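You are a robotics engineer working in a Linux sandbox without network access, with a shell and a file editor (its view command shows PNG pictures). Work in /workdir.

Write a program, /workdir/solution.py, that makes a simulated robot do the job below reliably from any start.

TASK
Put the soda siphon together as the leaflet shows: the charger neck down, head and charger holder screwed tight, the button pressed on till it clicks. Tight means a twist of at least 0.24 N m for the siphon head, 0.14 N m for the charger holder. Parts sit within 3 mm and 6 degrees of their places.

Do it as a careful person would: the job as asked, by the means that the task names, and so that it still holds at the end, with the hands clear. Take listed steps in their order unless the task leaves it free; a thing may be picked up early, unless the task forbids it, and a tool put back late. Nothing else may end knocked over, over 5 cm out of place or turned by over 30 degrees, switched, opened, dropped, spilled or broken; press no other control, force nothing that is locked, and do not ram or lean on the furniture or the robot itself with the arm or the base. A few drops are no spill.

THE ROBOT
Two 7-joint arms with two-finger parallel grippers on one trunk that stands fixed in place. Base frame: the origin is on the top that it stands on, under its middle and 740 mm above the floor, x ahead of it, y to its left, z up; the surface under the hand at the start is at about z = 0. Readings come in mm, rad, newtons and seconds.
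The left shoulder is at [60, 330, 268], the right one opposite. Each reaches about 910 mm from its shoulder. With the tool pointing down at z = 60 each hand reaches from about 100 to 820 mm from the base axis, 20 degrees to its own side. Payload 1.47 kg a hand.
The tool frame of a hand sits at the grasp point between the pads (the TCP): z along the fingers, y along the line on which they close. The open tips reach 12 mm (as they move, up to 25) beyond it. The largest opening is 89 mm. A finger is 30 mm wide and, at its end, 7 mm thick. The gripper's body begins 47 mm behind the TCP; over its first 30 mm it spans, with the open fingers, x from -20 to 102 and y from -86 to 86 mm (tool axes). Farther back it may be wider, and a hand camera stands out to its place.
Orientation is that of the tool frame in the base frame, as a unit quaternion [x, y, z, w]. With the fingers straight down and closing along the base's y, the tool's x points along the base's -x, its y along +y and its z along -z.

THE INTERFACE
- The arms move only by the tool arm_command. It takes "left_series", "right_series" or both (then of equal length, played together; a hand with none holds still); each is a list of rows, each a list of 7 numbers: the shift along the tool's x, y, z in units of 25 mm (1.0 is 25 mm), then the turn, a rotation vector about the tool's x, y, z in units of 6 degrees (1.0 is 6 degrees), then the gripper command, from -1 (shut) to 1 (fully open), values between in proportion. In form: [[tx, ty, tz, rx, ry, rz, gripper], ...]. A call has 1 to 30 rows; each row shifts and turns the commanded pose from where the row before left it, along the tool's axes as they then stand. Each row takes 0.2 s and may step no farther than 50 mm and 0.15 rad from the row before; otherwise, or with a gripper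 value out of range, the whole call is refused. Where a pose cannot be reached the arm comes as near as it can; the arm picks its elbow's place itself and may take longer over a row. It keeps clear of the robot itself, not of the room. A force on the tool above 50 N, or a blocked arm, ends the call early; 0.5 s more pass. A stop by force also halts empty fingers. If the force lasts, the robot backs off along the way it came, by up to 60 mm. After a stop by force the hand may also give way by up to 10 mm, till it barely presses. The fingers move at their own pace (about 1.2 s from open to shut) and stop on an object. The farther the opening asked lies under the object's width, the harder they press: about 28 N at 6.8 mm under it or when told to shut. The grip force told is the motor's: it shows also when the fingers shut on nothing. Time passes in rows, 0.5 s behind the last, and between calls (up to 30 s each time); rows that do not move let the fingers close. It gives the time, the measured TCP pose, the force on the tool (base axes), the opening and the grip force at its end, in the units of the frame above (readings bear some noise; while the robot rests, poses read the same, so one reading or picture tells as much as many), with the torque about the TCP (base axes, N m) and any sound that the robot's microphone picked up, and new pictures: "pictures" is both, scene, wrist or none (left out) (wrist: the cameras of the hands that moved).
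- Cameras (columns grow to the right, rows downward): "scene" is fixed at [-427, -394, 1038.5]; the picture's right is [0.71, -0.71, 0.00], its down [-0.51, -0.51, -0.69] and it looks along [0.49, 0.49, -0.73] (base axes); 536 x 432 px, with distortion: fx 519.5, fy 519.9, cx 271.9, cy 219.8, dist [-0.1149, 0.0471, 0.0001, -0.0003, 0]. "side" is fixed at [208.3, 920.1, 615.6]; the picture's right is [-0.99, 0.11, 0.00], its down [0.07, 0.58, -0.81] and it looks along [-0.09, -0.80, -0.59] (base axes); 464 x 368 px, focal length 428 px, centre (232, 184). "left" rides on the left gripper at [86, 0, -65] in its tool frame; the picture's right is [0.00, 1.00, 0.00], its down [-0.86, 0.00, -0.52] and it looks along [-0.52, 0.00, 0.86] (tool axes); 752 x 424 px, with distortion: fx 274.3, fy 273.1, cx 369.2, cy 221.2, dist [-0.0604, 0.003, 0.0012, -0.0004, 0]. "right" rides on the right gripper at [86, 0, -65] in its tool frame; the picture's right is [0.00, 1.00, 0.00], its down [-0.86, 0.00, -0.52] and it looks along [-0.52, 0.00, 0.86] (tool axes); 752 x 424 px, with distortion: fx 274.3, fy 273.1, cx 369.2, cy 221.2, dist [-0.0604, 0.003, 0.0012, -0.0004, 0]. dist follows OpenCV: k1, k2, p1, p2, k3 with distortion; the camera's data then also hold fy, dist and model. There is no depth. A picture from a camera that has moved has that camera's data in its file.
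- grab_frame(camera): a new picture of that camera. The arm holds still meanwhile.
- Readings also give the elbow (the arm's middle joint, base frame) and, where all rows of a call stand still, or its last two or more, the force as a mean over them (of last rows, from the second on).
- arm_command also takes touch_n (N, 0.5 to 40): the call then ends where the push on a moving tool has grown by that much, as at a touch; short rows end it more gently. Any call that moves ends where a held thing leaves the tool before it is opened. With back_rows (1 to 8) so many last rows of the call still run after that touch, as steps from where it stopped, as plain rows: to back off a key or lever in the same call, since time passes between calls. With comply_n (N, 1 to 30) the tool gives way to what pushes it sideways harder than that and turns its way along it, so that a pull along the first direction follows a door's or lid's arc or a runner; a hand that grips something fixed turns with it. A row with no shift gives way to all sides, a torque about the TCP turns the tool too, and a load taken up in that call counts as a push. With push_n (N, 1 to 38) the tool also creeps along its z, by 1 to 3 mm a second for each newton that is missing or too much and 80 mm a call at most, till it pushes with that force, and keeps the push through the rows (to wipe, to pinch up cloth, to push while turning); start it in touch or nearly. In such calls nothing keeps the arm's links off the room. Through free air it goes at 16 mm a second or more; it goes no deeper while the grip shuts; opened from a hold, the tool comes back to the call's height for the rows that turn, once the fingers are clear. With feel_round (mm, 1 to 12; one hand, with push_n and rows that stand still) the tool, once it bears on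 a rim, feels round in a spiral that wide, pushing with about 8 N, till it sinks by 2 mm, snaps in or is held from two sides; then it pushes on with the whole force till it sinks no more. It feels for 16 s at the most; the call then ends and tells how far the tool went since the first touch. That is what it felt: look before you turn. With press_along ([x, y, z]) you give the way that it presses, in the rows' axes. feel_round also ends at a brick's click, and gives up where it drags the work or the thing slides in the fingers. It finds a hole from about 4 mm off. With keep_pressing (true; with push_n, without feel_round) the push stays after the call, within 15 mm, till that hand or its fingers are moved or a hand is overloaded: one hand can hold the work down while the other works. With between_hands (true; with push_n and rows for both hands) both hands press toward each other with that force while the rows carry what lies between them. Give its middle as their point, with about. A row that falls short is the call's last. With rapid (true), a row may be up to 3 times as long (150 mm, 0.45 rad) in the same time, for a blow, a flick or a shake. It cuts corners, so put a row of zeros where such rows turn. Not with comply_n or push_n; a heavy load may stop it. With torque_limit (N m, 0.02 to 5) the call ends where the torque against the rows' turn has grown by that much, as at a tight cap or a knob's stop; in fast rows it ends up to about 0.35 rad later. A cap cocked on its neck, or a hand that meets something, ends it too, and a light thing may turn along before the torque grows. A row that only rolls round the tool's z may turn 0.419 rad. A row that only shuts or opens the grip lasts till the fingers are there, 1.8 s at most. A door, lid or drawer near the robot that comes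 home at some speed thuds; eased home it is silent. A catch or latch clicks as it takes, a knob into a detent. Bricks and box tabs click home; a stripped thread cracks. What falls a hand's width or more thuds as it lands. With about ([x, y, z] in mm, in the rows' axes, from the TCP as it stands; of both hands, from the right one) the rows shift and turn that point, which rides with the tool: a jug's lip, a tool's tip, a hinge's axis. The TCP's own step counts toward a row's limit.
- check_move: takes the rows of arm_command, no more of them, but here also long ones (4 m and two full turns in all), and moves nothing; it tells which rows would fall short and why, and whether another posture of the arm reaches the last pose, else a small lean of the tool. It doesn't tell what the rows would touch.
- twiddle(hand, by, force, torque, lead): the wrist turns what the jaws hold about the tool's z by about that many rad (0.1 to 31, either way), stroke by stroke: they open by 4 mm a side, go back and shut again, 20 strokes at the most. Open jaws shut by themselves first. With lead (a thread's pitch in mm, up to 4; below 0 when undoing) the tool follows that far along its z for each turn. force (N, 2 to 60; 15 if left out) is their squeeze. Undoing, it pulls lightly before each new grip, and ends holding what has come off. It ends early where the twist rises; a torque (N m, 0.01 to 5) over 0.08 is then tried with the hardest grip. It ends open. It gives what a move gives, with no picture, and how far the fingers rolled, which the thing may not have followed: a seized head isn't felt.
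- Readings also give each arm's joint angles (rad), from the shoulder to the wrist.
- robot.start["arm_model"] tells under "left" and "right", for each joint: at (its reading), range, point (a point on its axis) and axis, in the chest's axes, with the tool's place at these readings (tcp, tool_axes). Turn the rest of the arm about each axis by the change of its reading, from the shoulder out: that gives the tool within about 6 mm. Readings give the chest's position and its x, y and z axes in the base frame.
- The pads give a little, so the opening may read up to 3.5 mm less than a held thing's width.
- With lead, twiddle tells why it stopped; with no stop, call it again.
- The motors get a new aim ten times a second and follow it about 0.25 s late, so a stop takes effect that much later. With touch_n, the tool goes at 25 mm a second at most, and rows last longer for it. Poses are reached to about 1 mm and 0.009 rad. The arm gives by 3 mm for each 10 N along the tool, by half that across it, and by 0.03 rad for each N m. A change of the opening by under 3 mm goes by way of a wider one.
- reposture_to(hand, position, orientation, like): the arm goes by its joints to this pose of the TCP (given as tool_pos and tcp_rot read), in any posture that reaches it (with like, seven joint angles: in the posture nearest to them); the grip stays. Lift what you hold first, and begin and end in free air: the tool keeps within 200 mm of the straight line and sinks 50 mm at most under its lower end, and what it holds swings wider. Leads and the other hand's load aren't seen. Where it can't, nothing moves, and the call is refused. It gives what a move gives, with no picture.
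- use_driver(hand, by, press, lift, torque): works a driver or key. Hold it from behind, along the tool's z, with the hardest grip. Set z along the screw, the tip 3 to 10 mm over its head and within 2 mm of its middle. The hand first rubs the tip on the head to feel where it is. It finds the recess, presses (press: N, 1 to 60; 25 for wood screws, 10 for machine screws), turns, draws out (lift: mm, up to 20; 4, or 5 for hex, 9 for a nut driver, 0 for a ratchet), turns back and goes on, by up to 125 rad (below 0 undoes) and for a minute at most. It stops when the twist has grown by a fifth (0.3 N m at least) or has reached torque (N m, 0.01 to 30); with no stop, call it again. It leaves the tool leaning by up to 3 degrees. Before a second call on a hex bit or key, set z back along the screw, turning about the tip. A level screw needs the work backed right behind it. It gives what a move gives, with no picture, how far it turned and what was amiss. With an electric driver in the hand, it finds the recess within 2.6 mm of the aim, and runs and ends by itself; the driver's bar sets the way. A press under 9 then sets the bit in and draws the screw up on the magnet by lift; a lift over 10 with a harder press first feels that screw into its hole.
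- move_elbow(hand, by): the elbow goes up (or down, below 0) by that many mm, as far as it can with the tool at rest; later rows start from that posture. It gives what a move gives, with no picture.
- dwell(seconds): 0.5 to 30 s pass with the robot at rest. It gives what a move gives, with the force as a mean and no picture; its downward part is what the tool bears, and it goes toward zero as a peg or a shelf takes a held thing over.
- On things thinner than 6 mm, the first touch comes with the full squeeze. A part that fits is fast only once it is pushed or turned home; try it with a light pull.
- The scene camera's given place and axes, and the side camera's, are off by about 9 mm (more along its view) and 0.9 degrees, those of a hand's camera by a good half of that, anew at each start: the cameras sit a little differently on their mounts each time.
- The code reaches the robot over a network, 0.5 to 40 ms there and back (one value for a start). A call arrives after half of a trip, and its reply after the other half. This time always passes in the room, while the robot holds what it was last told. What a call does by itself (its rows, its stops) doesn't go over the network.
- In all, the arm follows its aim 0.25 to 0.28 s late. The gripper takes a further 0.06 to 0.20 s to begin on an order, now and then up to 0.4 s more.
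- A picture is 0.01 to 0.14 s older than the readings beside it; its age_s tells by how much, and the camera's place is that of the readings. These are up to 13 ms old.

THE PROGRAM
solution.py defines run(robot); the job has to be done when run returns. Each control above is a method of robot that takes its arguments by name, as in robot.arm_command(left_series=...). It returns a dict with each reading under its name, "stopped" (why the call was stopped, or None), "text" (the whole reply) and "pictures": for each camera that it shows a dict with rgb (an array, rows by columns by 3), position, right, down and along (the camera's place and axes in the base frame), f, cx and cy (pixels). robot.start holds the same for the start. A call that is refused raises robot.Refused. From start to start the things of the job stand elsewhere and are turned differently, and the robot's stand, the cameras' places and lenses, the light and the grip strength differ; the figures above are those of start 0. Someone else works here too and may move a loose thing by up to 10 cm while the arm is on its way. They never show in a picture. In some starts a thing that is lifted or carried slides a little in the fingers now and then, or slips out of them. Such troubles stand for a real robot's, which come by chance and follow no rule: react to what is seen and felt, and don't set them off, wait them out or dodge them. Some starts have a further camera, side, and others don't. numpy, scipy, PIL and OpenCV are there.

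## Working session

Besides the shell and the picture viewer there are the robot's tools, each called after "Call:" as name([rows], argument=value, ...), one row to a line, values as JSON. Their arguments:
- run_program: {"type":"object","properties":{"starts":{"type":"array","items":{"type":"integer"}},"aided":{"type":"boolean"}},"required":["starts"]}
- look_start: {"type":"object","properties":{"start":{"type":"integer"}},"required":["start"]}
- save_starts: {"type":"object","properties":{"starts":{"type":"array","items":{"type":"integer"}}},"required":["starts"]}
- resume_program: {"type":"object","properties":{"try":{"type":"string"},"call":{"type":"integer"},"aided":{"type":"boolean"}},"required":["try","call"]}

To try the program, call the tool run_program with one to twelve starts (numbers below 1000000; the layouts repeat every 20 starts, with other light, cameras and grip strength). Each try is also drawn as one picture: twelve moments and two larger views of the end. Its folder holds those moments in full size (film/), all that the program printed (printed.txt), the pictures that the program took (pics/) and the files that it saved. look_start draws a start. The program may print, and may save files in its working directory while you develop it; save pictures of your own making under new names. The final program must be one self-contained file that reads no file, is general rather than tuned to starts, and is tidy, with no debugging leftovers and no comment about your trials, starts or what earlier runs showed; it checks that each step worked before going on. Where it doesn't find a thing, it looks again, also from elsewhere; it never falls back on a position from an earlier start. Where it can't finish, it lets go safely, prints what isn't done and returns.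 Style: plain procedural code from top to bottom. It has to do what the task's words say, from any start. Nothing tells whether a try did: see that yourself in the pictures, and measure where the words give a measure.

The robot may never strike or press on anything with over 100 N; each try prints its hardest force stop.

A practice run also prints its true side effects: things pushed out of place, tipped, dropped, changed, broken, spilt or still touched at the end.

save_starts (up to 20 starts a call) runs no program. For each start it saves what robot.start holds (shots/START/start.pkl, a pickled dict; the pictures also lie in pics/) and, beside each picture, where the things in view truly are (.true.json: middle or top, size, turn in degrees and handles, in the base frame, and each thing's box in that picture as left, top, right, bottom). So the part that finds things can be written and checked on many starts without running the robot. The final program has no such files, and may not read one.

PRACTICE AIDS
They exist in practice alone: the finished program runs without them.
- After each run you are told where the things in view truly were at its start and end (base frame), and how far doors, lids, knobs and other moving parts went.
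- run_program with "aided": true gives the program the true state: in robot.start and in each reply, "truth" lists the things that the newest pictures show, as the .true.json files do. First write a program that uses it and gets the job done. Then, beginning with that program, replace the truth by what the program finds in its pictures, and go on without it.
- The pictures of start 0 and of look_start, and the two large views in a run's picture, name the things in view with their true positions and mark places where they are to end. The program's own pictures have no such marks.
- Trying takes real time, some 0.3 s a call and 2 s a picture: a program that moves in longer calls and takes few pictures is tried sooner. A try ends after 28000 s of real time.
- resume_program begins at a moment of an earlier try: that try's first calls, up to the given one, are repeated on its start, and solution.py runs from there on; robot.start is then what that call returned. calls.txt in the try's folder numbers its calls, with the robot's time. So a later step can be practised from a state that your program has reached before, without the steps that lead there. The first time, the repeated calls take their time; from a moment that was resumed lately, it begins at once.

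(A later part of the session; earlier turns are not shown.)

Call:
run_program(starts=[20,24,27,32], aided=true)

```text
start 20: the program ran to its end; ended at 618 s after 383 calls; force stops 0; side effects: none; picture: runs/022_start20/film.png
truly, at the start (base frame, mm): siphon bottle middle [349.0, 228.0, 70.0], turned -102.0 degrees; level tube middle [99.0, 508.0, 21.0], turned 43.0 degrees; riser tube middle [205.0, 430.0, 74.0], turned -88.0 degrees; gasket ring middle [154.0, -135.0, 4.0], turned 97.0 degrees; gas charger middle [225.0, 93.0, 32.0], turned 134.0 degrees; siphon head middle [124.0, 40.0, 35.0], turned -14.0 degrees; push button middle [242.0, 266.0, 8.0], turned -56.0 degrees; charger holder middle [221.0, -6.0, 36.0], turned -15.0 degrees; soda siphon leaflet middle [513.0, 91.0, 133.0], turned -94.0 degrees
truly, at the end (base frame, mm): siphon bottle middle [359.0, 228.0, 70.0], turned 119.0 degrees; level tube middle [360.0, 228.0, 129.0], turned 167.0 degrees; gasket ring middle [360.0, 228.0, 156.0], turned 86.0 degrees; gas charger middle [359.0, 228.0, 206.0], turned -18.0 degrees; siphon head middle [386.0, 222.0, 163.0], turned -11.0 degrees; push button middle [399.0, 220.0, 182.0], turned 50.0 degrees; charger holder middle [359.0, 228.0, 210.0], turned -25.0 degrees; tube holder middle [205.0, 430.0, 38.0], turned -88.0 degrees
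0.59 off truth [-0.12  0.14 -1.  ] true tilt 0 
The holder is in place.
[478] plan_screwing holder left rating 26 [-0.89 -0.98  0.77  2.3   0.62  1.64  2.45] tool z [ 0.  0. -1.]
[488]   above bottle [352.82 228.96   0.  ] 0.69 off truth [-0.18 -0.04  0.  ] true tilt 0 head off truth [ 0.49 -0.19  0.  ] yaw -55 true tilt 0
[494]   shut on holder 35.4 28.4 [ 0.1 -0.7  0.1]
[501]   turned 5.40 of 5.40 z 248.8 [-2.   0.8 10.5] T 0.01 q [ 0.45 -0.57 -0.1   2.5  -0.05  1.21 -2.22]
[509]   shut on holder 36.1 27.8 [ 0.7 -0.1 -0.1]
[515]   turned 5.40 of 5.40 z 246.3 [-1.8  0.9  8.9] T 0.05 q [ 0.5  -0.57 -0.15  2.5  -0.09  1.2  -2.2 ]
[524]   shut on holder 35.6 28.0 [ 0.  -0.5  0.2]
[530]   turned 5.40 of 5.40 z 244.3 [-2.   2.  11.4] T 0.02 q [ 0.55 -0.56 -0.19  2.5  -0.1   1.2  -2.18]
[538]   shut on holder 35.5 27.6 [0.3 1.  2.2]
[544]   turned 5.39 of 5.40 z 243.7 [0.3 1.2 8.7] T 0.02 q [ 0.58 -0.56 -0.21  2.5  -0.12  1.2  -2.16]
[553]   shut on holder 35.8 28.0 [-0.7 -0.1 -0.5]
[558]   call left [359.  228.3 240.5] F [-1.1  0.6  1. ] Tz -0.01 w 35.8 27.5 stopped in row 17 (left hand): the torque grew by the amount asked; the commanded pose is  
[558]   turned 3.88 of 5.40 z 240.5 [-1.1  0.6  1. ] T 0.01 q [ 0.28 -0.55  0.04  2.51  0.02  1.17 -0.79]
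[566]   above bottle [358.93 228.06   0.  ] 0.68 off truth [-0.07  0.06  0.  ] true tilt 0 head off truth [-0.08  0.81  0.  ] yaw 12 true tilt 0
[566]   seated holder [359.49 227.93 173.67] 0.64 off truth [ 0.49 -0.07 -0.33] true tilt 0 
[566] plan_hold right right rating 21 [-0.03  0.78  0.92  2.59 -0.27 -0.9   2.53] tool z [ 0.24  0.89 -0.39]
[584]   shut on bottle 59.0 27.5 [ 0.3  0.2 -0.4]
[584]   above bottle [358.74 227.92   0.  ] 0.60 off truth [-0.26 -0.08  0.  ] true tilt 0 head off truth [-0.26  0.67  0.  ] yaw 9 true tilt 0
[590]   shut on holder 35.3 28.2 [-0.1  1.   1.1]
[592]   turned 0.04 of 0.05 z 241.2 [-2.2  1.5  6.6] T 0.21 q [-0.56 -0.75  0.71  2.48  0.48  1.31  2.63]
[594]   turned 0.05 of 0.05 z 241.2 [-1.7  0.7  5.7] T 0.23 q [-0.54 -0.74  0.7   2.48  0.47  1.31  2.59]
[596]   turned 0.05 of 0.05 z 241.2 [-0.5  1.2  6.2] T 0.27 q [-0.53 -0.74  0.69  2.48  0.47  1.3   2.55]
[605]   above bottle [359.14 227.75   0.  ] 0.68 off truth [ 0.14 -0.25  0.  ] true tilt 0 head off truth [0.13 0.51 0.  ] yaw 12 true tilt 0
[605]   seated holder [359.57 227.75 173.31] 0.67 off truth [ 0.57 -0.25 -0.69] true tilt 0 
[605] tight holder 0.25 [  0.43  -0.01 173.31]
The holder is screwed on with 0.25 N m.

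start 24: the program ran to its end; ended at 659 s after 401 calls; force stops 0; side effects: none; picture: runs/022_start24/film.png
truly, at the start (base frame, mm): siphon bottle middle [157.0, 119.0, 70.0], turned 24.0 degrees; level tube middle [192.0, 319.0, 21.0], turned -85.0 degrees; riser tube middle [315.0, 558.0, 74.0], turned -72.0 degrees; gasket ring middle [189.0, -246.0, 4.0], turned -137.0 degrees; gas charger middle [86.0, 523.0, 32.0], turned 153.0 degrees; siphon head middle [275.0, 332.0, 35.0], turned 82.0 degrees; push button middle [360.0, 108.0, 8.0], turned -136.0 degrees; charger holder middle [335.0, -120.0, 36.0], turned 110.0 degrees; soda siphon leaflet middle [561.0, 197.0, 133.0], turned -109.0 degrees; tube holder middle [315.0, 558.0, 38.0], turned -72.0 degrees
truly, at the end (base frame, mm): siphon bottle middle [157.0, 119.0, 70.0], turned 24.0 degrees; level tube middle [156.0, 119.0, 129.0], turned -105.0 degrees; riser tube middle [253.0, 123.0, 9.0], turned -22.0 degrees; gasket ring middle [189.0, -246.0, 4.0], turned -137.0 degrees; gas charger middle [86.0, 523.0, 32.0], turned 153.0 degrees; siphon head middle [275.0, 332.0, 35.0], turned 82.0 degrees; push button middle [360.0, 108.0, 8.0], turned -136.0 degrees; charger holder middle [335.0, -120.0, 36.0], turned 110.0 degrees; tube holder middle [315.0, 558.0, 38.0], turned -72.0 degrees
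er tube', [('left', 36)]), ('gasket', [('right', 18)]), ('head', [('right', 35), ('left', 27)]), ('button', [('left', 36)]), ('charger', [('left', 26)]), ('holder', [('left', 36), ('right', 27)])]
[62] plan_grasp level tube left rating 22 [ 0.32 -0.69  0.04  2.91 -0.14  1.4  -0.29] tool z [-0.37  0.31 -0.88]
[84]   look level tube [192.12 318.62   0.  ] 0.71 off truth [ 0.12 -0.38  0.  ] true tilt 0 
[89]   shut on level tube 33.0 21.2 [-0.7  0.3  0.9]
[91] plan_placing level tube left rating 36 [ 1.12 -0.53 -0.    2.52  0.03  1.65  0.06] tool z [-0.24  0.41 -0.88]
[93]   look bottle [156.77 118.6    0.  ] 0.66 off truth [-0.23 -0.4   0.  ] true tilt 0 
[93]   load level tube slid [-0.72  0.07  1.77] swung -0.7 0.42 off truth [-0.06  0.17 -0.9 ] true tilt 0 | before off truth [ 0.74 -1.08  0.31] true tilt 0
[100]   call left [158.3 115.5 169.8] F [0.1 0.  0.5] Tz -0.01 w 33.0 20.6 stopped in row 11 (left hand): the force on the tool changed by as much as was asked; the  
[100]   lowered level tube short -1.0 aside [-0.65  0.29] 
[104]   look bottle [156.35 118.17   0.  ] 0.69 off truth [-0.65 -0.83  0.  ] true tilt 0 
[104]   seated level tube [156.12 118.25 107.73] 0.75 off truth [ 0.12 -0.75 -0.27] true tilt 0 
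The level tube is in place.
[104] plan_grasp riser tube left rating 36 [-0.73 -0.45  0.    2.41  0.    1.18  2.41] tool z [ 0.  0. -1.]
[110]   look riser tube [313.93 557.99   6.  ] 0.61 off truth [-1.07 -0.01  0.  ] true tilt 0 
[115]   shut on riser tube 11.6 21.3 [-0.1  0.8 -0.3]
[118] plan_placing riser tube left rating 34 [ 1.11 -0.82 -0.1   2.42 -0.07  1.54 -1.74] tool z [-0.    0.01 -1.  ]
[124]   call left [222.3 142.6 321.8] F [-0.2  0.  -0.1] Tz -0.02 w 0.0 16.9 stopped (left hand): the held thing left the tool; the commanded pose is now the measured  ['heard: thud, thud']
Trouble: the riser tube left the fingers.
[124] ^
[219] rack 1043 [2.08 2.75 0.  ] 0.667010587452138
Trouble: the riser tube was not found.
[219] ^
[299] rack 1037 [2.44 3.14 0.  ] 0.6274106306645031
Trouble: the riser tube was not found.
[299] ^
[376] rack 1019 [0.73 1.27 0.  ] 0.6863854680973706
Trouble: the riser tube was not found.
[376] ^
[475] rack 997 [0.61 3.76 0.  ] 0.663232480845233
Trouble: the riser tube was not found.
[475] ^
[565] rack 1033 [2.06 0.94 0.  ] 0.6619217450715267
Trouble: the riser tube was not found.
[565] ^
[655] rack 1076 [3.91 2.74 0.  ] 0.7423684049447985
Trouble: the riser tube was not found.
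[655] ^
Not done: it went wrong too often.

start 27: the program ran to its end; ended at 746 s after 506 calls; force stops 0; side effects: none; picture: runs/022_start27/film.png
truly, at the start (base frame, mm): siphon bottle middle [165.0, -130.0, 70.0], turned 137.0 degrees; level tube middle [269.0, -97.0, 21.0], turned 78.0 degrees; riser tube middle [197.0, 96.0, 74.0], turned -85.0 degrees; gasket ring middle [304.0, -600.0, 4.0], turned 104.0 degrees; gas charger middle [414.0, 10.0, 32.0], turned -60.0 degrees; siphon head middle [301.0, -260.0, 35.0], turned -114.0 degrees; push button middle [176.0, -598.0, 8.0], turned -55.0 degrees; charger holder middle [207.0, -330.0, 36.0], turned 57.0 degrees; soda siphon leaflet middle [493.0, -284.0, 133.0], turned -88.0 degrees; tube holder middle [197.0, 96.0, 38.0], turned -85.0 degrees
truly, at the end (base frame, mm): siphon bottle middle [185.0, -139.0, 70.0], turned -77.0 degrees; level tube middle [185.0, -139.0, 129.0], turned 144.0 degrees; riser tube middle [185.0, -139.0, 97.0], turned -177.0 degrees; gas charger middle [185.0, -139.0, 206.0], turned -13.0 degrees; siphon head middle [172.0, -115.0, 163.0], turned 119.0 degrees; push button middle [165.0, -103.0, 182.0], turned 84.0 degrees; charger holder middle [185.0, -139.0, 210.0], turned 38.0 degrees
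hut on holder 36.4 26.1 [ 1.3 -0.5 -0.1]
[646]   turned 1.80 of 1.80 z 243.4 [ 1.1 -1.7 10.4] T 0.0 q [ 0.75  0.01  0.57  1.99 -0.01  1.13  0.23]
[654]   shut on holder 36.2 25.9 [ 1.5 -0.9  1.9]
[657]   turned 1.80 of 1.80 z 243.2 [ 1.6 -0.3  9.6] T 0.03 q [ 0.73  0.03  0.59  1.97 -0.02  1.14  0.23]
[664]   shut on holder 35.9 26.3 [ 1.1 -0.7  0.1]
[668]   turned 1.79 of 1.80 z 241.3 [ 1.1 -1.9 10.7] T 0.0 q [ 0.71  0.04  0.61  1.97 -0.03  1.14  0.24]
[675]   shut on holder 35.7 25.9 [ 1.  -0.3  0.9]
[678]   turned 1.80 of 1.80 z 241.4 [ 1.3  0.9 10.6] T 0.04 q [ 0.7   0.04  0.62  1.96 -0.03  1.14  0.23]
[686]   shut on holder 35.0 25.8 [ 0.4 -1.3 -0.8]
[689]   call left [ 184.2 -139.7  240.6] F [0.4 0.2 1.3] Tz -0.03 w 35.0 26.0 stopped in row 8 (left hand): the torque grew by the amount asked; the commanded pose is n 
[689]   turned 1.79 of 1.80 z 240.6 [0.4 0.2 1.3] T 0.03 q [ 0.69  0.05  0.63  1.96 -0.03  1.13  0.24]
[697]   above bottle [ 185.56 -140.33    0.  ] 0.62 off truth [ 1.56 -0.33  0.  ] true tilt 0 head off truth [ 1.23 -0.28  0.  ] yaw 117 true tilt 0
[697]   seated holder [ 185.07 -141.08  172.73] 0.60 off truth [ 1.07 -1.08 -1.27] true tilt 0 
[697] plan_hold right right rating 22 [ 0.31  0.25 -0.26  2.32  0.56  1.69  0.26] tool z [-0.8   0.46 -0.39]
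[710]   shut on bottle 58.9 25.4 [-0.6 -0.6  1. ]
[711]   above bottle [ 185.98 -139.12    0.  ] 0.57 off truth [ 0.98 -1.12  0.  ] true tilt 0 head off truth [ 1.65 -0.07  0.  ] yaw 97 true tilt 0
[717]   shut on holder 36.0 25.7 [-1.6  1.5  0.8]
[720]   turned 0.04 of 0.05 z 241.5 [-0.8  2.7  5.7] T 0.13 q [ 0.74  0.06  0.59  1.94 -0.04  1.15  2.  ]
[722]   turned 0.05 of 0.05 z 241.5 [-1.4  2.5  5.4] T 0.17 q [ 0.73  0.06  0.59  1.94 -0.04  1.15  1.94]
[723]   turned 0.05 of 0.05 z 241.3 [-1.7  1.6  5.4] T 0.16 q [ 0.73  0.06  0.59  1.95 -0.04  1.15  1.89]
[725]   turned 0.05 of 0.05 z 241.2 [-1.2  3.8  7.4] T 0.2 q [ 0.73  0.06  0.59  1.94 -0.04  1.15  1.84]
[726]   turned 0.05 of 0.05 z 241.2 [-1.   2.3  6.5] T 0.26 q [ 0.73  0.06  0.59  1.94 -0.04  1.15  1.79]
[728]   turned 0.04 of 0.05 z 241.2 [-1.3  3.3  6.9] T 0.23 q [ 0.73  0.06  0.59  1.94 -0.04  1.15  1.74]
[737]   above bottle [ 186.04 -138.79    0.  ] 0.62 off truth [1.04 0.21 0.  ] true tilt 0 head off truth [0.71 0.26 0.  ] yaw 116 true tilt 0
[737]   seated holder [ 185.61 -139.55  172.56] 0.59 off truth [ 0.61 -0.55 -1.44] true tilt 0 
[737] tight holder 0.245 [  0.87   0.08 172.56]
The holder is screwed on with 0.24 N m.

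start 32: the program crashed; ended at 642 s after 391 calls; force stops 0; side effects: siphon button on the floor; picture: runs/022_start32/film.png
truly, at the start (base frame, mm): siphon bottle middle [250.0, 66.0, 70.0], turned 39.0 degrees; level tube middle [476.0, 212.0, 21.0], turned 78.0 degrees; riser tube middle [463.0, 505.0, 74.0], turned -132.0 degrees; gasket ring middle [126.0, 130.0, 4.0], turned -30.0 degrees; gas charger middle [291.0, 533.0, 32.0], turned 161.0 degrees; siphon head middle [-13.0, 139.0, 35.0], turned 61.0 degrees; push button middle [159.0, 229.0, 8.0], turned -160.0 degrees; charger holder middle [52.0, 211.0, 36.0], turned 53.0 degrees; tube holder middle [463.0, 505.0, 38.0], turned -132.0 degrees; soda siphon leaflet middle [547.0, 58.0, 133.0], turned -129.0 degrees
truly, at the end (base frame, mm): siphon bottle middle [254.0, 75.0, 70.0], turned -96.0 degrees; level tube middle [253.0, 74.0, 129.0], turned 147.0 degrees; riser tube middle [253.0, 74.0, 97.0], turned 113.0 degrees; gasket ring middle [253.0, 74.0, 156.0], turned -4.0 degrees; gas charger middle [291.0, 533.0, 32.0], turned 161.0 degrees; siphon head middle [227.0, 69.0, 163.0], turned -169.0 degrees; push button middle [33.0, 907.0, -720.0], turned -53.0 degrees; charger holder middle [52.0, 211.0, 36.0], turned 53.0 degrees
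.
[514] ^
[535] found bottle [253.68  75.02   0.  ] 0.65 off [-0.32  0.02  0.  ]
[535] plan_placing button left rating 35 [ 0.93 -0.34 -0.02  2.34  0.26  1.57  0.51] tool z [-0.45  0.16 -0.88]
[544]   look bottle [253.87  74.7    0.  ] 0.38 off truth [-0.13 -0.3   0.  ] true tilt 0 head off truth [-0.13  0.45  0.  ] yaw -2 true tilt 0
Trouble: the bottle is not where it was.
[544] ^
[562] found bottle [253.78  75.19   0.  ] 0.62 off [-0.22  0.19  0.  ]
[562] plan_placing button left rating 35 [ 0.93 -0.34 -0.02  2.34  0.26  1.57  0.51] tool z [-0.45  0.16 -0.88]
[572]   look bottle [253.73  74.72   0.  ] 0.41 off truth [-0.27 -0.28  0.  ] true tilt 0 head off truth [-0.26  0.47  0.  ] yaw -3 true tilt 0
Trouble: the bottle is not where it was.
[572] ^
[591] found bottle [253.59  75.16   0.  ] 0.63 off [-0.41  0.16  0.  ]
[591] plan_placing button left rating 35 [ 0.93 -0.34 -0.02  2.34  0.26  1.57  0.51] tool z [-0.45  0.16 -0.88]
[600]   look bottle [253.9   74.54   0.  ] 0.41 off truth [-0.1  -0.46  0.  ] true tilt 0 head off truth [-0.1  0.3  0. ] yaw -3 true tilt 0
Trouble: the bottle is not where it was.
[600] ^
[627] found bottle [253.94  75.03   0.  ] 0.63 off [-0.06  0.03  0.  ]
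[627] plan_placing button left rating 35 [ 0.92 -0.34 -0.02  2.34  0.26  1.57  0.51] tool z [-0.45  0.16 -0.88]
[637]   look bottle [253.98  74.68   0.  ] 0.41 off truth [-0.02 -0.32  0.  ] true tilt 0 head off truth [-0.02  0.43  0.  ] yaw -3 true tilt 0
Trouble: the bottle is not where it was.
[637] ^
Not done: it went wrong too often.
[642]   call left [209.3 623.3 408.9] F [-0.2 -0.1 -0.2] Tz 0.0 w 0.1 22.5 stopped (left hand): the held thing left the tool; the commanded pose is now the measured  ['heard: thud, thud']
Traceback (most recent call last):
  File "solution.py", line 1784, in run
    park(hand)
    ~~~~^^^^^^
  File "solution.py", line 485, in park
    if np.abs(joints_of(hand) - goal)[:6].max() < 0.05 or travel(hand, goal):
                                                          ~~~~~~^^^^^^^^^^^^
  File "solution.py", line 468, in travel
    if take_reply(hand, reply):
       ~~~~~~~~~~^^^^^^^^^^^^^
  File "solution.py", line 347, in take_reply
    raise Trouble(f'the {name} left the fingers')
<run_path>.Trouble: the button left the fingers
```

```bash
cd /workdir; cat runs/022_start20/printed.txt | cut -c1-175 | sed 's/true tilt/tt/g; s/off truth/ot/g' | head -110
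```

```text
[61] calibration 2838 1315 median miss 0.16675381712445267 [-4.5  -1.46  0.5  -0.06 -0.69 -0.04  0.08 -1.44  2.64  0.13 -0.23 -0.12] [0.14 0.23 0.28 0.02 0.01 0.02 0.3  0.43 0
[61] leaflet 407 [-6.62 -6.43  0.  ] 0.08921461984685454
[61] rack 987 [ 0.94 -1.77  0.  ] 0.6557544410431335
[61] found bottle [348.6  227.92   0.  ] 0.64 off [-0.4  -0.08  0.  ]
[61] found head [96.52 47.47  0.  ] 0.51 off [-0.8   0.82  0.  ]
[61] found gasket [ 154.46 -134.67    0.  ] 0.70 off [0.46 0.33 0.  ]
[61] found charger [224.86  92.98   0.  ] 0.74 off [-0.14 -0.02  0.  ]
[61] found button [240.92 266.59   0.  ] 0.71 off [-1.08  0.59  0.  ]
[61] found holder [221.08  -5.75   0.  ] 0.54 off [0.08 0.25 0.  ]
[61] found level tube [ 97.89 508.27   0.  ] 0.61 off [-1.11  0.27  0.  ]
[61] found riser tube [203.97 429.44   6.  ] 0.57 off [-1.03 -0.56  0.  ]
[61] site None 23.94541804215649 [('level tube', [('left', 25)]), ('riser tube', [('left', 26)]), ('gasket', [('left', 36)]), ('head', [('right', 25), ('left', 26)]), ('button
[61] plan_grasp level tube left rating 25 [-1.37 -0.72 -0.    2.91  0.01  1.2   0.02] tool z [-0.04 -0.24 -0.97]
[85]   look level tube [ 98.86 508.39   0.  ] 0.70 ot [-0.14  0.39  0.  ] tt 0 
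[90]   shut on level tube 32.4 27.8 [0.  0.3 0.3]
[92] plan_placing level tube left rating 36 [ 0.34 -0.51  0.    2.49 -0.    1.41 -0.01] tool z [-0.23  0.08 -0.97]
[98]   look bottle [348.31 226.82   0.  ] 0.64 ot [-0.69 -1.18  0.  ] tt 0 
[98]   load level tube slid [-0.14  0.78 -0.28] swung -0.5 0.68 ot [-0.13 -0.37 -0.1 ] tt 0 | before ot [ 0.2   0.34 -0.4 ] tt 0
[105]   call left [348.1 227.9 167.7] F [0.1 0.3 1. ] Tz 0.01 w 32.4 28.3 stopped in row 12 (left hand): the force on the tool changed by as much as was asked; the  
[105]   lowered level tube short 0.1 aside [0.31 0.28] 
[109]   look bottle [348.49 227.27   0.  ] 0.72 ot [-0.51 -0.73  0.  ] tt 0 
[109]   seated level tube [348.75 227.26 109.03] 0.75 ot [-0.25 -0.74  1.03] tt 0 
The level tube is in place.
[109] plan_grasp riser tube left rating 26 [-0.6  -1.15  0.    2.77  0.    1.53  2.54] tool z [ 0.  0. -1.]
[115]   look riser tube [204.14 429.54   6.  ] 0.61 ot [-0.86 -0.46  0.  ] tt 0 
[120]   shut on riser tube 12.1 27.6 [ 0.5  0.3 -0.1]
[123] plan_placing riser tube left rating 36 [ 0.31 -0.66 -0.07  2.34 -0.04  1.46 -1.15] tool z [-0.  0. -1.]
[130]   look bottle [348.25 227.4    0.  ] 0.69 ot [-0.75 -0.6   0.  ] tt 0 
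[130]   load riser tube slid [-1.02  0.15  0.39] swung -0.5 0.41 ot [-0.31 -0.12 -0.58] tt 0 | before ot [ 0.01 -1.09 -0.2 ] tt 0
[142]   call left [349.5 226.7 178.8] F [-0.8  0.9  0.8] Tz 0.04 w 12.1 27.8 stopped in row 7 (left hand): the force on the tool changed by as much as was asked; the c 
[142]   lowered riser tube short -0.4 aside [ 1.91 -0.85] 
[148]   look bottle [348.58 227.5    0.  ] 0.63 ot [-0.42 -0.5   0.  ] tt 0 
[148]   seated riser tube [348.93 227.16  28.13] 0.20 ot [-1.07  0.16 -0.87] tt 0 
[148] NOT SEATED riser tube None
The riser tube is in place.
[148] plan_grasp gasket left rating 36 [ 1.37  0.2   0.    2.2  -0.    0.74 -1.77] tool z [ 0.  0. -1.]
[153]   look gasket [ 153.98 -135.14    0.  ] 0.74 ot [-0.02 -0.14  0.  ] tt 0 
[158]   shut on gasket 31.5 27.9 [-0.3  0.3  0.3]
[161] plan_placing gasket left rating 36 [ 0.32 -0.75 -0.03  2.7  -0.02  1.18 -0.4 ] tool z [ 0. -0. -1.]
[165]   look bottle [349.01 226.97   0.  ] 0.61 ot [ 0.01 -1.03  0.  ] tt 0 
[165]   load gasket slid [-2.07  0.66  1.38] swung -0.3 0.63 ot [-1.67  0.21 -1.38] tt 0 | before ot [ 0.35 -0.61 -0.  ] tt 0
[171]   call left [350.  226.6 188.4] F [-1.2  0.4  0. ] Tz -0.02 w 31.5 27.8 stopped in row 5 (left hand): the force on the tool changed by as much as was asked; the c 
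[171]   lowered gasket short 8.6 aside [ 0.25 -0.59] 
[175]   call left [350.5 229.2 190.3] F [0.3 0.2 0.2] Tz 0.03 w 31.5 27.7 stopped in row 4 (left hand): the force on the tool changed by as much as was asked; the c 
[175]   lowered gasket short 10.5 aside [0.75 2.01] 
[179]   call left [349.3 225.8 189. ] F [-0.2  0.   0.5] Tz -0.01 w 31.5 28.1 stopped in row 5 (left hand): the force on the tool changed by as much as was asked; the c 
[179]   lowered gasket short 9.2 aside [-0.45 -1.39] 
[182]   call left [352.  228.  191.2] F [-0.1  0.2  1.3] Tz -0.02 w 31.5 28.0 stopped in row 4 (left hand): the force on the tool changed by as much as was asked; the c 
[182]   lowered gasket short 11.4 aside [2.25 0.81] 
[187]   lowered gasket short -1.3 aside [-1.95  0.31] 
[190]   look bottle [349.07 226.3    0.  ] 0.63 ot [ 0.07 -1.7   0.  ] tt 0 
[190]   seated gasket [348.46 226.33 150.58] 0.77 ot [-0.54 -0.67 -1.42] tt 0 
The gasket is in place.
[190] plan_grasp head right rating 25 [ 1.39  0.02 -0.08  2.36  0.    0.76  0.86] tool z [ 0.  0. -1.]
[203]   POSTURE differs [ 1.39  0.02 -0.08  2.36  0.    0.76  0.86] [ 1.05  0.02  0.26  2.36 -0.01  0.76  0.86]
[203]   look head [98.94 47.29  0.  ] 0.52 ot [1.62 0.64 0.  ] yaw 1 tt 0 
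[210]   shut on head 26.3 27.8 [ 0.4 -0.6  0.3]
[214] plan_placing head right rating 36 [ 1.03  0.6  -0.01  1.1   0.01  1.44 -1.77] tool z [-0. -0. -1.]
[218]   look bottle [348.98 227.44   0.  ] 0.69 ot [-0.02 -0.56  0.  ] tt 0 
[218]   load head slid [-2.53  0.39  2.86] swung -0.8 0.38 ot [ 1.79  0.31 -3.06] yaw 1 tt 0 | before ot [-0.72  0.84 -0.2 ] yaw 1 tt 0
[225]   call right [347.4 228.1 232.7] F [ 0.4  0.3 -1. ] Tz 0.02 w 26.3 27.0 stopped in row 7 (right hand): the force on the tool changed by as much as was asked; the  
[225]   lowered head short 17.3 aside [-0.56  0.9 ] 
[232]   lowered head short -1.8 aside [-0.5   1.13] 
[236]   look bottle [347.71 229.1   -0.  ] 0.54 ot [-0.29  1.1  -0.  ] tt 0 head ot [-1.04  0.91  0.2 ] yaw -1 tt 0
[236]   seated head [348.59 228.63 134.44] 0.60 ot [-0.16  0.45 -2.56] yaw -1 tt 0 
The head is in place.
[236] plan_screwing head left rating 26 [-0.81 -0.98  0.8   2.42  0.64  1.54  2.47] tool z [ 0.  0. -1.]
[251]   above bottle [347.92 228.55  -0.  ] 0.59 ot [-0.08  0.55 -0.  ] tt 0 head ot [-0.83  0.36  0.2 ] yaw 1 tt 0
[256]   shut on head 26.5 27.6 [ 0.4 -0.5 -0.3]
[263]   turned 5.39 of 5.40 z 210.8 [-1.5 -0.1  8.9] T 0.03 q [ 0.45 -0.56 -0.1   2.6  -0.06  1.09 -2.21]
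[272]   shut on head 26.4 27.9 [-0.7 -0.7  0.5]
[278]   turned 5.39 of 5.40 z 208.4 [-1.4 -1.4 11.2] T 0.01 q [ 0.49 -0.55 -0.15  2.6  -0.09  1.08 -2.2 ]
[287]   shut on head 26.2 27.7 [ 0.  -0.6  0.1]
[293]   turned 5.40 of 5.40 z 206.3 [-0.9 -0.8 10.6] T 0.07 q [ 0.53 -0.54 -0.18  2.6  -0.1   1.07 -2.19]
[302]   shut on head 26.2 27.4 [-0.3  0.3  0.3]
[308]   call left [356.7 227.7 204.1] F [-0.1  0.8  0.9] Tz 0.01 w 25.4 28.4 stopped in row 18 (left hand): the torque grew by the amount asked; the commanded pose is  
[308]   turned 4.27 of 5.40 z 204.1 [-0.1  0.8  0.9] T 0.01 q [ 0.33 -0.53 -0.    2.6   0.01  1.05 -1.16]
[316]   above bottle [356.68 228.55  -0.  ] 0.61 ot [-0.32  0.55 -0.  ] tt 0 head ot [-0.79  0.32  0.41] yaw -4 tt 0
[316]   seated head [357.05 228.38 127.34] 0.59 ot [-0.43  0.15 -0.66] yaw -4 tt 0 
[316] plan_hold right right rating 20 [-0.02  0.77  0.91  2.59 -0.27 -0.91  2.53] tool z [ 0.24  0.89 -0.39]
[333]   shut on bottle 59.6 28.0 [-0.7  0.2 -0.2]
[334]   above bottle [355.37 229.2   -0.  ] 0.53 ot [-0.63  0.2  -0.  ] tt 0 head ot [-0.1   0.98  0.41] yaw -3 tt 0
[339]   shut on head 25.9 27.7 [0.2 0.9 0.3]
[342]   turned 0.05 of 0.05 z 205.4 [-6.3  1.4 18.4] T 0.11 q [-0.54 -0.73  0.75  2.57  0.51  1.2   2.62]
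[344]   turned 0.05 of 0.05 z 204.7 [-5.4  1.7 18.5] T 0.14 q [-0.52 -0.73  0.75  2.57  0.51  1.19  2.58]
[346]   turned 0.04 of 0.05 z 204.7 [-4.1  1.7 18.7] T 0.16 q [-0.52 -0.72  0.74  2.57  0.5   1.19  2.54]
[347]   turned 0.05 of 0.05 z 204.6 [-5.1  2.6 17.3] T 0.27 q [-0.5  -0.71  0.73  2.57  0.49  1.18  2.5 ]
[349]   turned 0.05 of 0.05 z 204.5 [-4.1  0.5 18.1] T 0.31 q [-0.49 -0.7   0.72  2.57  0.48  1.18  2.46]
[350]   turned 0.05 of 0.05 z 204.3 [-4.4  2.3 16.9] T 0.33 q [-0.48 -0.7   0.71  2.57  0.48  1.17  2.41]
[352]   turned 0.05 of 0.05 z 204.2 [-4.7  2.2 17.1] T 0.32 q [-0.47 -0.69  0.7   2.57  0.47  1.17  2.37]
[353]   turned 0.04 of 0.05 z 203.2 [-4.   2.2 18.5] T 0.3 q [-0.46 -0.69  0.7   2.58  0.46  1.16  2.33]
[355]   turned 0.05 of 0.05 z 202.5 [-4.7  1.4 17.9] T 0.26 q [-0.45 -0.68  0.69  2.58  0.45  1.16  2.29]
[356]   turned 0.06 of 0.05 z 201.4 [-3.1  1.1 16.7] T 0.23 q [-0.44 -0.67  0.68  2.58  0.45  1.15  2.24]
[358]   turned 0.05 of 0.05 z 200.7 [-3.6  0.1 17.2] T 0.18 q [-0.43 -0.66  0.68  2.58  0.44  1.15  2.2 ]
[359]   turned 0.05 of 0.05 z 199.7 [-4.   0.6 17.7] T 0.12 q [-0.41 -0.66  0.67  2.58  0.43  1.14  2.15]
[361]   turned 0.05 of 0.05 z 199.2 [-4.2  0.4 18. ] T 0.22 q [-0.4  -0.65  0.66  2.58  0.43  1.13  2.11]
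[362]   turned 0.05 of 0.05 z 199.2 [-2.6 -1.1 17.9] T 0.31 q [-0.39 -0.65  0.65  2.58  0.42  1.13  2.07]
[373]   above bottle [354.63 229.36   0.  ] 0.62 ot [-0.37  0.36  0.  ] tt 0 head ot [-0.88  0.66  0.  ] yaw -1 tt 0
[373]   seated head [355.25 229.21 126.48] 0.62 ot [-0.25  0.51 -1.52] yaw -1 tt 0 
[373] tight head 0.325 [  0.53  -0.37 126.48]
The head is screwed on with 0.33 N m.
[373] plan_grasp button right rating 18 [ 1.28  0.65 -0.    1.51  0.    0.99  0.93] tool z [ 0.  0. -1.]
[386]   POSTURE differs [1.19 0.01 0.01 1.94 0.02 1.18 0.6 ] [0.6  0.01 0.61 1.94 0.01 1.17 0.61]
[387]   look button [243.13 266.22   0.  ] 0.69 ot [1.13 0.22 0.  ] tt 0 
[392]   shut on button 18.8 27.9 [-0.5 -0.9  0.7]
[394] plan_placing button right rating 34 [ 0.98  0.82 -0.01  0.82  0.    1.5  -1.82] tool z [ 0. -0. -1.]
[400]   look bottle [355.51 230.13   0.  ] 0.52 ot [0.51 1.13 0.  ] tt 0 head ot [0.01 1.43 0.  ] yaw -3 tt 0
[400]   load button slid [-0.54  0.18  1.31] swung -0.2 0.44 ot [-0.91  0.28 -1.31] tt 0 | before ot [-1.49  0.3   0.  ] tt 0
[406]   call right [395.7 244.  211.3] F [ 1.2 -0.3  1.7] Tz 0.02 w 18.8 27.8 stopped in row 6 (right hand): the force on the tool changed by as much as was asked; the  
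[406]   lowered button short 7.9 aside [1.29 0.11] 
```

```bash
cd /workdir; for s in 27 32; do grep -v -E "turned|shut on (head|holder)|found|^\[[0-9]*\] \^|plan_|call" runs/022_start$s/printed.txt | sed 's/true tilt/tt/g; s/off truth/ot/g' | cut -c1-150 | head -60; done
```

```text
[51] calibration 3570 1407 median miss 0.22856795391687335 [-1.92 -4.3   4.02  0.15 -0.06 -0.01 -3.87 -0.52  7.15 -0.78 -0.21  0.22] [0.24 0.33 0.26 0
[51] leaflet 391 [ 20.53 -50.98   0.  ] 0.3373690633333346
[51] rack 877 [0.25 3.01 0.  ] 0.650968989995579
[51] site None 24.52851070485305 [('level tube', [('left', 36)]), ('riser tube', [('right', 36)]), ('gasket', [('right', 36)]), ('head', [('left', 35)
[79]   look level tube [269.48 -97.88   0.  ] 0.70 ot [ 0.48 -0.88  0.  ] tt 0 
[84]   shut on level tube 32.0 25.6 [-0.1 -0.6 -0.1]
[89]   look bottle [ 164.71 -130.55    0.  ] 0.68 ot [-0.29 -0.55  0.  ] tt 0 
[89]   load level tube slid [-0.35  0.72  0.39] swung -0.7 0.63 ot [-0.7  -0.59 -0.1 ] tt 0 | before ot [ 0.09 -0.54  0.3 ] tt 0
[96]   lowered level tube short 1.1 aside [-0.39 -1.27] 
[100]   look bottle [ 164.85 -131.49    0.  ] 0.60 ot [-0.15 -1.49  0.  ] tt 0 
[100]   seated level tube [ 164.84 -131.93  109.12] 0.61 ot [-0.16 -0.93  1.12] tt 0 
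The level tube is in place.
[117]   look riser tube [198.32  96.72   6.  ] 0.56 ot [1.32 0.72 0.  ] tt 0 
[124]   shut on riser tube 11.6 25.2 [ 0.6 -1.1 -0.8]
[133]   look bottle [ 165.38 -129.      0.  ] 0.66 ot [0.38 1.   0.  ] tt 0 
[133]   load riser tube slid [ 0.03 -0.68 -0.12] swung 0.3 0.33 ot [-1.18  1.27  0.42] tt 1 | before ot [-1.78  0.96  0.3 ] tt 1
[144]   lowered riser tube short 0.0 aside [-0.03 -0.99] 
[149]   look bottle [ 165.82 -129.03    0.  ] 0.60 ot [0.82 0.97 0.  ] tt 0 
[149]   seated riser tube [ 166.44 -129.14   28.26] 0.23 ot [-0.56  1.86 -0.74] tt 0 
[149] NOT SEATED riser tube None
The riser tube is in place.
[155]   look gasket [ 306.01 -599.75    0.  ] 0.74 ot [2.01 0.25 0.  ] tt 0 
[159]   shut on gasket 32.0 26.0 [0.6 0.  0.3]
[167]   look bottle [ 166.12 -131.53    0.  ] 0.65 ot [ 1.12 -1.53  0.  ] tt 0 
[167]   load gasket slid [-0.76  0.49  1.35] swung 1.1 0.58 ot [ 2.37 -2.52 -1.35] tt 1 | before ot [ 1.57 -2.1   0.  ] tt 1
[172]   lowered gasket short 11.3 aside [-0.86 -0.57] 
[177]   lowered gasket short 11.5 aside [0.74 2.75] 
[181]   lowered gasket short 11.2 aside [-0.83 -1.72] 
[186]   lowered gasket short 11.5 aside [1.77 1.9 ] 
[191]   lowered gasket short 11.3 aside [-1.73  0.68] 
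[195]   lowered gasket short 10.7 aside [ 0.92 -1.38] 
[198]   lowered gasket short 11.2 aside [-2.73  0.48] 
[202]   lowered gasket short -1.3 aside [ 3.07 -1.62] 
[205]   look bottle [ 167.83 -131.61    0.  ] 0.56 ot [ 2.83 -1.61  0.  ] tt 0 
[205]   seated gasket [ 168.39 -131.77  150.5 ] 0.81 ot [ 1.39 -0.77 -1.5 ] tt 0 
The gasket is in place.
[220]   look head [ 311.31 -235.38   -0.  ] 0.59 ot [-0.88 -0.5  -0.  ] yaw -2 tt 0 
[232]   look bottle [ 166.4  -131.47    0.  ] 0.63 ot [ 1.4  -1.47  0.  ] tt 0 
[232]   load head slid [-1.73  0.13  1.9 ] swung -0.8 0.33 ot [-0.2   0.65 -1.5 ] yaw -2 tt 0 | before ot [ 0.81 -0.75  0.4 ] yaw -3 tt 0
[240]   lowered head short 0.0 aside [-0.86 -0.24] 
[244]   look bottle [ 164.77 -131.05    0.  ] 0.63 ot [-0.23 -1.05  0.  ] tt 0 head ot [-0.27 -0.6   0.2 ] yaw -0 tt 0
[244]   seated head [ 164.63 -130.93  136.6 ] 0.63 ot [-0.41 -0.48 -0.4 ] yaw -0 tt 0 
The head is in place.
[261]   above bottle [ 166.33 -128.45    0.  ] 0.60 ot [1.33 1.55 0.  ] tt 0 head ot [1.29 2.   0.2 ] yaw 3 tt 0
[341]   above bottle [ 169.45 -115.79    0.  ] 0.57 ot [1.45 2.21 0.  ] tt 0 head ot [1.17 2.27 0.  ] yaw 42 tt 0
[341]   seated head [ 169.48 -115.75  127.98] 0.53 ot [ 1.19  2.31 -0.02] yaw 42 tt 0 
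[357]   above bottle [ 171.76 -112.38    0.  ] 0.59 ot [1.76 1.62 0.  ] tt 0 head ot [1.7  1.64 0.  ] yaw 1 tt 0
[372]   shut on bottle 59.2 25.7 [ 0.7 -0.8 -0.1]
[373]   above bottle [ 172.54 -111.9     0.  ] 0.58 ot [2.54 2.1  0.  ] tt 0 head ot [2.48 2.12 0.  ] yaw 1 tt 0
[403]   above bottle [ 172.2  -112.89    0.  ] 0.58 ot [1.2  2.11 0.  ] tt 0 head ot [1.53 2.26 0.  ] yaw 1 tt 0
[403]   seated head [ 172.3  -112.71  127.46] 0.56 ot [ 1.63  2.43 -0.54] yaw 1 tt 0 
[403] tight head 0.34 [ -0.16  -0.13 127.46]
The head is screwed on with 0.34 N m.
[420]   look button [ 178.26 -597.15    0.  ] 0.75 ot [2.26 0.85 0.  ] tt 0 
[425]   shut on button 18.7 25.8 [ 0.6 -0.4  0.7]
[435]   look bottle [ 170.52 -114.49    0.  ] 0.61 ot [-0.48  0.51  0.  ] tt 0 head ot [-0.16  0.66  0.  ] yaw 1 tt 0
[435]   load button slid [-1.01 -0.21  1.94] swung -0.1 0.57 ot [-1.95 -2.   -2.33] tt 0 | before ot [-1.04 -1.5  -0.4 ] tt 0
[442]   lowered button short 3.8 aside [-1.01 -0.03] 
[447]   look bottle [ 170.03 -114.24    0.  ] 0.62 ot [-0.97  0.76  0.  ] tt 0 head ot [-0.64 -0.09  0.  ] yaw -1 tt 0
[447]   seated button [ 131.23 -128.87  172.85] 0.63 ot [-0.77  0.13 -1.15] tt 0 
[67] calibration 3665 1595 median miss 0.1895570411585143 [-3.08 -0.94 -3.4   0.26 -0.09  0.21  5.43  2.44  0.31  0.23 -0.08 -0.37] [0.17 0.24 0.24 0.
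[67] leaflet 557 [  2.93 -27.56   0.  ] 0.39177295112689
[67] rack 993 [3.28 3.05 0.  ] 0.6071400315140909
[67] site None 26.036450799297768 [('level tube', [('left', 36)]), ('riser tube', [('left', 36)]), ('gasket', [('right', 36)]), ('head', [('left', 26)
[90]   look level tube [476.54 211.84   0.  ] 0.75 ot [ 0.54 -0.16  0.  ] tt 0 
[94]   shut on level tube 32.2 27.7 [ 0.6  0.1 -0.3]
[104]   look bottle [250.28  65.85   0.  ] 0.68 ot [ 0.28 -0.15  0.  ] tt 0 
[104]   load level tube slid [-2.07  0.27 -3.98] swung -1.6 0.40 ot [-1.22 -0.82 -0.02] tt 1 | before ot [ 0.21  0.69 -4.  ] tt 1
[111]   lowered level tube short 4.1 aside [-0.17 -0.22] 
[118]   lowered level tube short 4.5 aside [-0.83  0.58] 
[125]   lowered level tube short 4.7 aside [-0.06 -1.75] 
[132]   lowered level tube short 4.4 aside [ 1.87 -0.7 ] 
[138]   lowered level tube short 3.9 aside [-0.5  -0.35] 
[142]   look bottle [251.15  66.32   0.  ] 0.66 ot [0.15 0.32 0.  ] tt 0 
[142]   seated level tube [251.57  66.78 110.32] 0.65 ot [0.57 0.78 2.32] tt 0 
The level tube is in place.
[150]   look riser tube [463.16 505.74   6.  ] 0.65 ot [0.16 0.74 0.  ] tt 0 
[155]   shut on riser tube 12.1 27.6 [-0.7  0.6 -1.3]
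[162]   look bottle [251.11  66.35   0.  ] 0.68 ot [0.11 0.35 0.  ] tt 0 
[162]   load riser tube slid [-1.97 -0.08 -0.03] swung -0.8 0.36 ot [-0.28  1.79  0.54] tt 1 | before ot [-0.03 -0.16  0.5 ] tt 1
[173]   lowered riser tube short 0.1 aside [ 0.27 -1.71] 
[179]   look bottle [251.13  65.4    0.  ] 0.61 ot [ 0.13 -0.6   0.  ] tt 0 
[179]   seated riser tube [251.29  64.94  27.97] 0.28 ot [ 0.29  0.94 -1.03] tt 0 
[179] NOT SEATED riser tube None
The riser tube is in place.
[188]   look gasket [125.97 130.27   0.  ] 0.72 ot [-0.03  0.27  0.  ] tt 0 
[193]   shut on gasket 30.8 27.7 [-0.7  0.7  0.4]
[201]   look bottle [251.65  66.41   0.  ] 0.54 ot [0.65 0.41 0.  ] tt 0 
[201]   load gasket slid [-2.07 -0.44  0.74] swung 0.6 0.50 ot [-1.89  1.06 -1.33] tt 1 | before ot [-0.08 -0.05 -0.6 ] tt 1
[207]   lowered gasket short 11.0 aside [ 0.12 -0.29] 
[210]   lowered gasket short 11.1 aside [0.15 1.53] 
[214]   lowered gasket short 9.8 aside [-0.45 -1.95] 
[219]   lowered gasket short 11.9 aside [1.4  1.52] 
[224]   lowered gasket short -1.3 aside [-0.81  0.72] 
[228]   look bottle [251.73  66.35   0.  ] 0.65 ot [0.73 0.35 0.  ] tt 0 
[228]   seated gasket [251.68  66.52 150.71] 0.78 ot [-0.32  0.52 -1.29] tt 0 
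The gasket is in place.
[238]   look head [-26.37 114.32   0.  ] 0.58 ot [-0.04 -0.63  0.  ] yaw 2 tt 0 
[252]   look bottle [251.78  66.02   0.  ] 0.69 ot [0.78 0.02 0.  ] tt 0 
[252]   load head slid [-0.66 -0.54 -0.04] swung -0.5 0.41 ot [-0.69  0.21  0.04] yaw 1 tt 0 | before ot [-0.05 -0.36  0.  ] yaw 2 tt 0
[257]   lowered head short -0.2 aside [-1.1   0.14] 
[261]   look bottle [250.6  66.1   0. ] 0.62 ot [0.6 0.1 0. ] tt 0 head ot [ 0.03 -0.3   0.2 ] yaw -0 tt 0
[261]   seated head [250.32  66.18 136.36] 0.61 ot [-0.25 -0.23 -0.64] yaw -0 tt 0 
The head is in place.
[276]   above bottle [250.52  66.45   0.  ] 0.61 ot [0.52 0.45 0.  ] tt 0 head ot [-0.05  0.04  0.2 ] yaw 3 tt 0
[340]   above bottle [257.03  74.56   0.  ] 0.63 ot [0.03 0.56 0.  ] tt 0 head ot [0.21 0.81 0.15] yaw -0 tt 0
[340]   seated head [257.2   74.73 127.41] 0.60 ot [ 0.39  0.98 -0.59] yaw -0 tt 0 
[353]   shut on bottle 59.7 27.4 [-0.2  0.4  1.2]
[353]   above bottle [255.82  75.25   0.  ] 0.43 ot [-0.18  0.25  0.  ] tt 0 head ot [-0.23 -0.08  0.15] yaw -136 tt 0
[393]   above bottle [253.8   74.89   0.  ] 0.55 ot [-0.2  -0.11  0.  ] tt 0 head ot [-0.2   0.65  0.  ] yaw -5 tt 0
[393]   seated head [254.02  75.1  127.37] 0.50 ot [ 0.03  0.86 -0.63] yaw -5 tt 0 
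[393] tight head 0.31 [ -0.24  -0.19 127.37]
The head is screwed on with 0.31 N m.
[403]   look button [158.25 229.39   0.  ] 0.67 ot [-0.75  0.39  0.  ] tt 0 
[408]   shut on button 19.1 27.6 [ 0.3  0.1 -0.4]
[414]   look bottle [253.27  74.6    0.  ] 0.37 ot [-0.73 -0.4   0.  ] tt 0 head ot [-0.72  0.35  0.  ] yaw -3 tt 0
Trouble: the bottle is not where it was.
[489]   look bottle [254.24  74.73   0.  ] 0.40 ot [ 0.24 -0.27  0.  ] tt 0 head ot [0.25 0.48 0.  ] yaw -3 tt 0
Trouble: the bottle is not where it was.
[514]   look bottle [253.84  74.71   0.  ] 0.39 ot [-0.16 -0.29  0.  ] tt 0 head ot [-0.15  0.47  0.  ] yaw -2 tt 0
```

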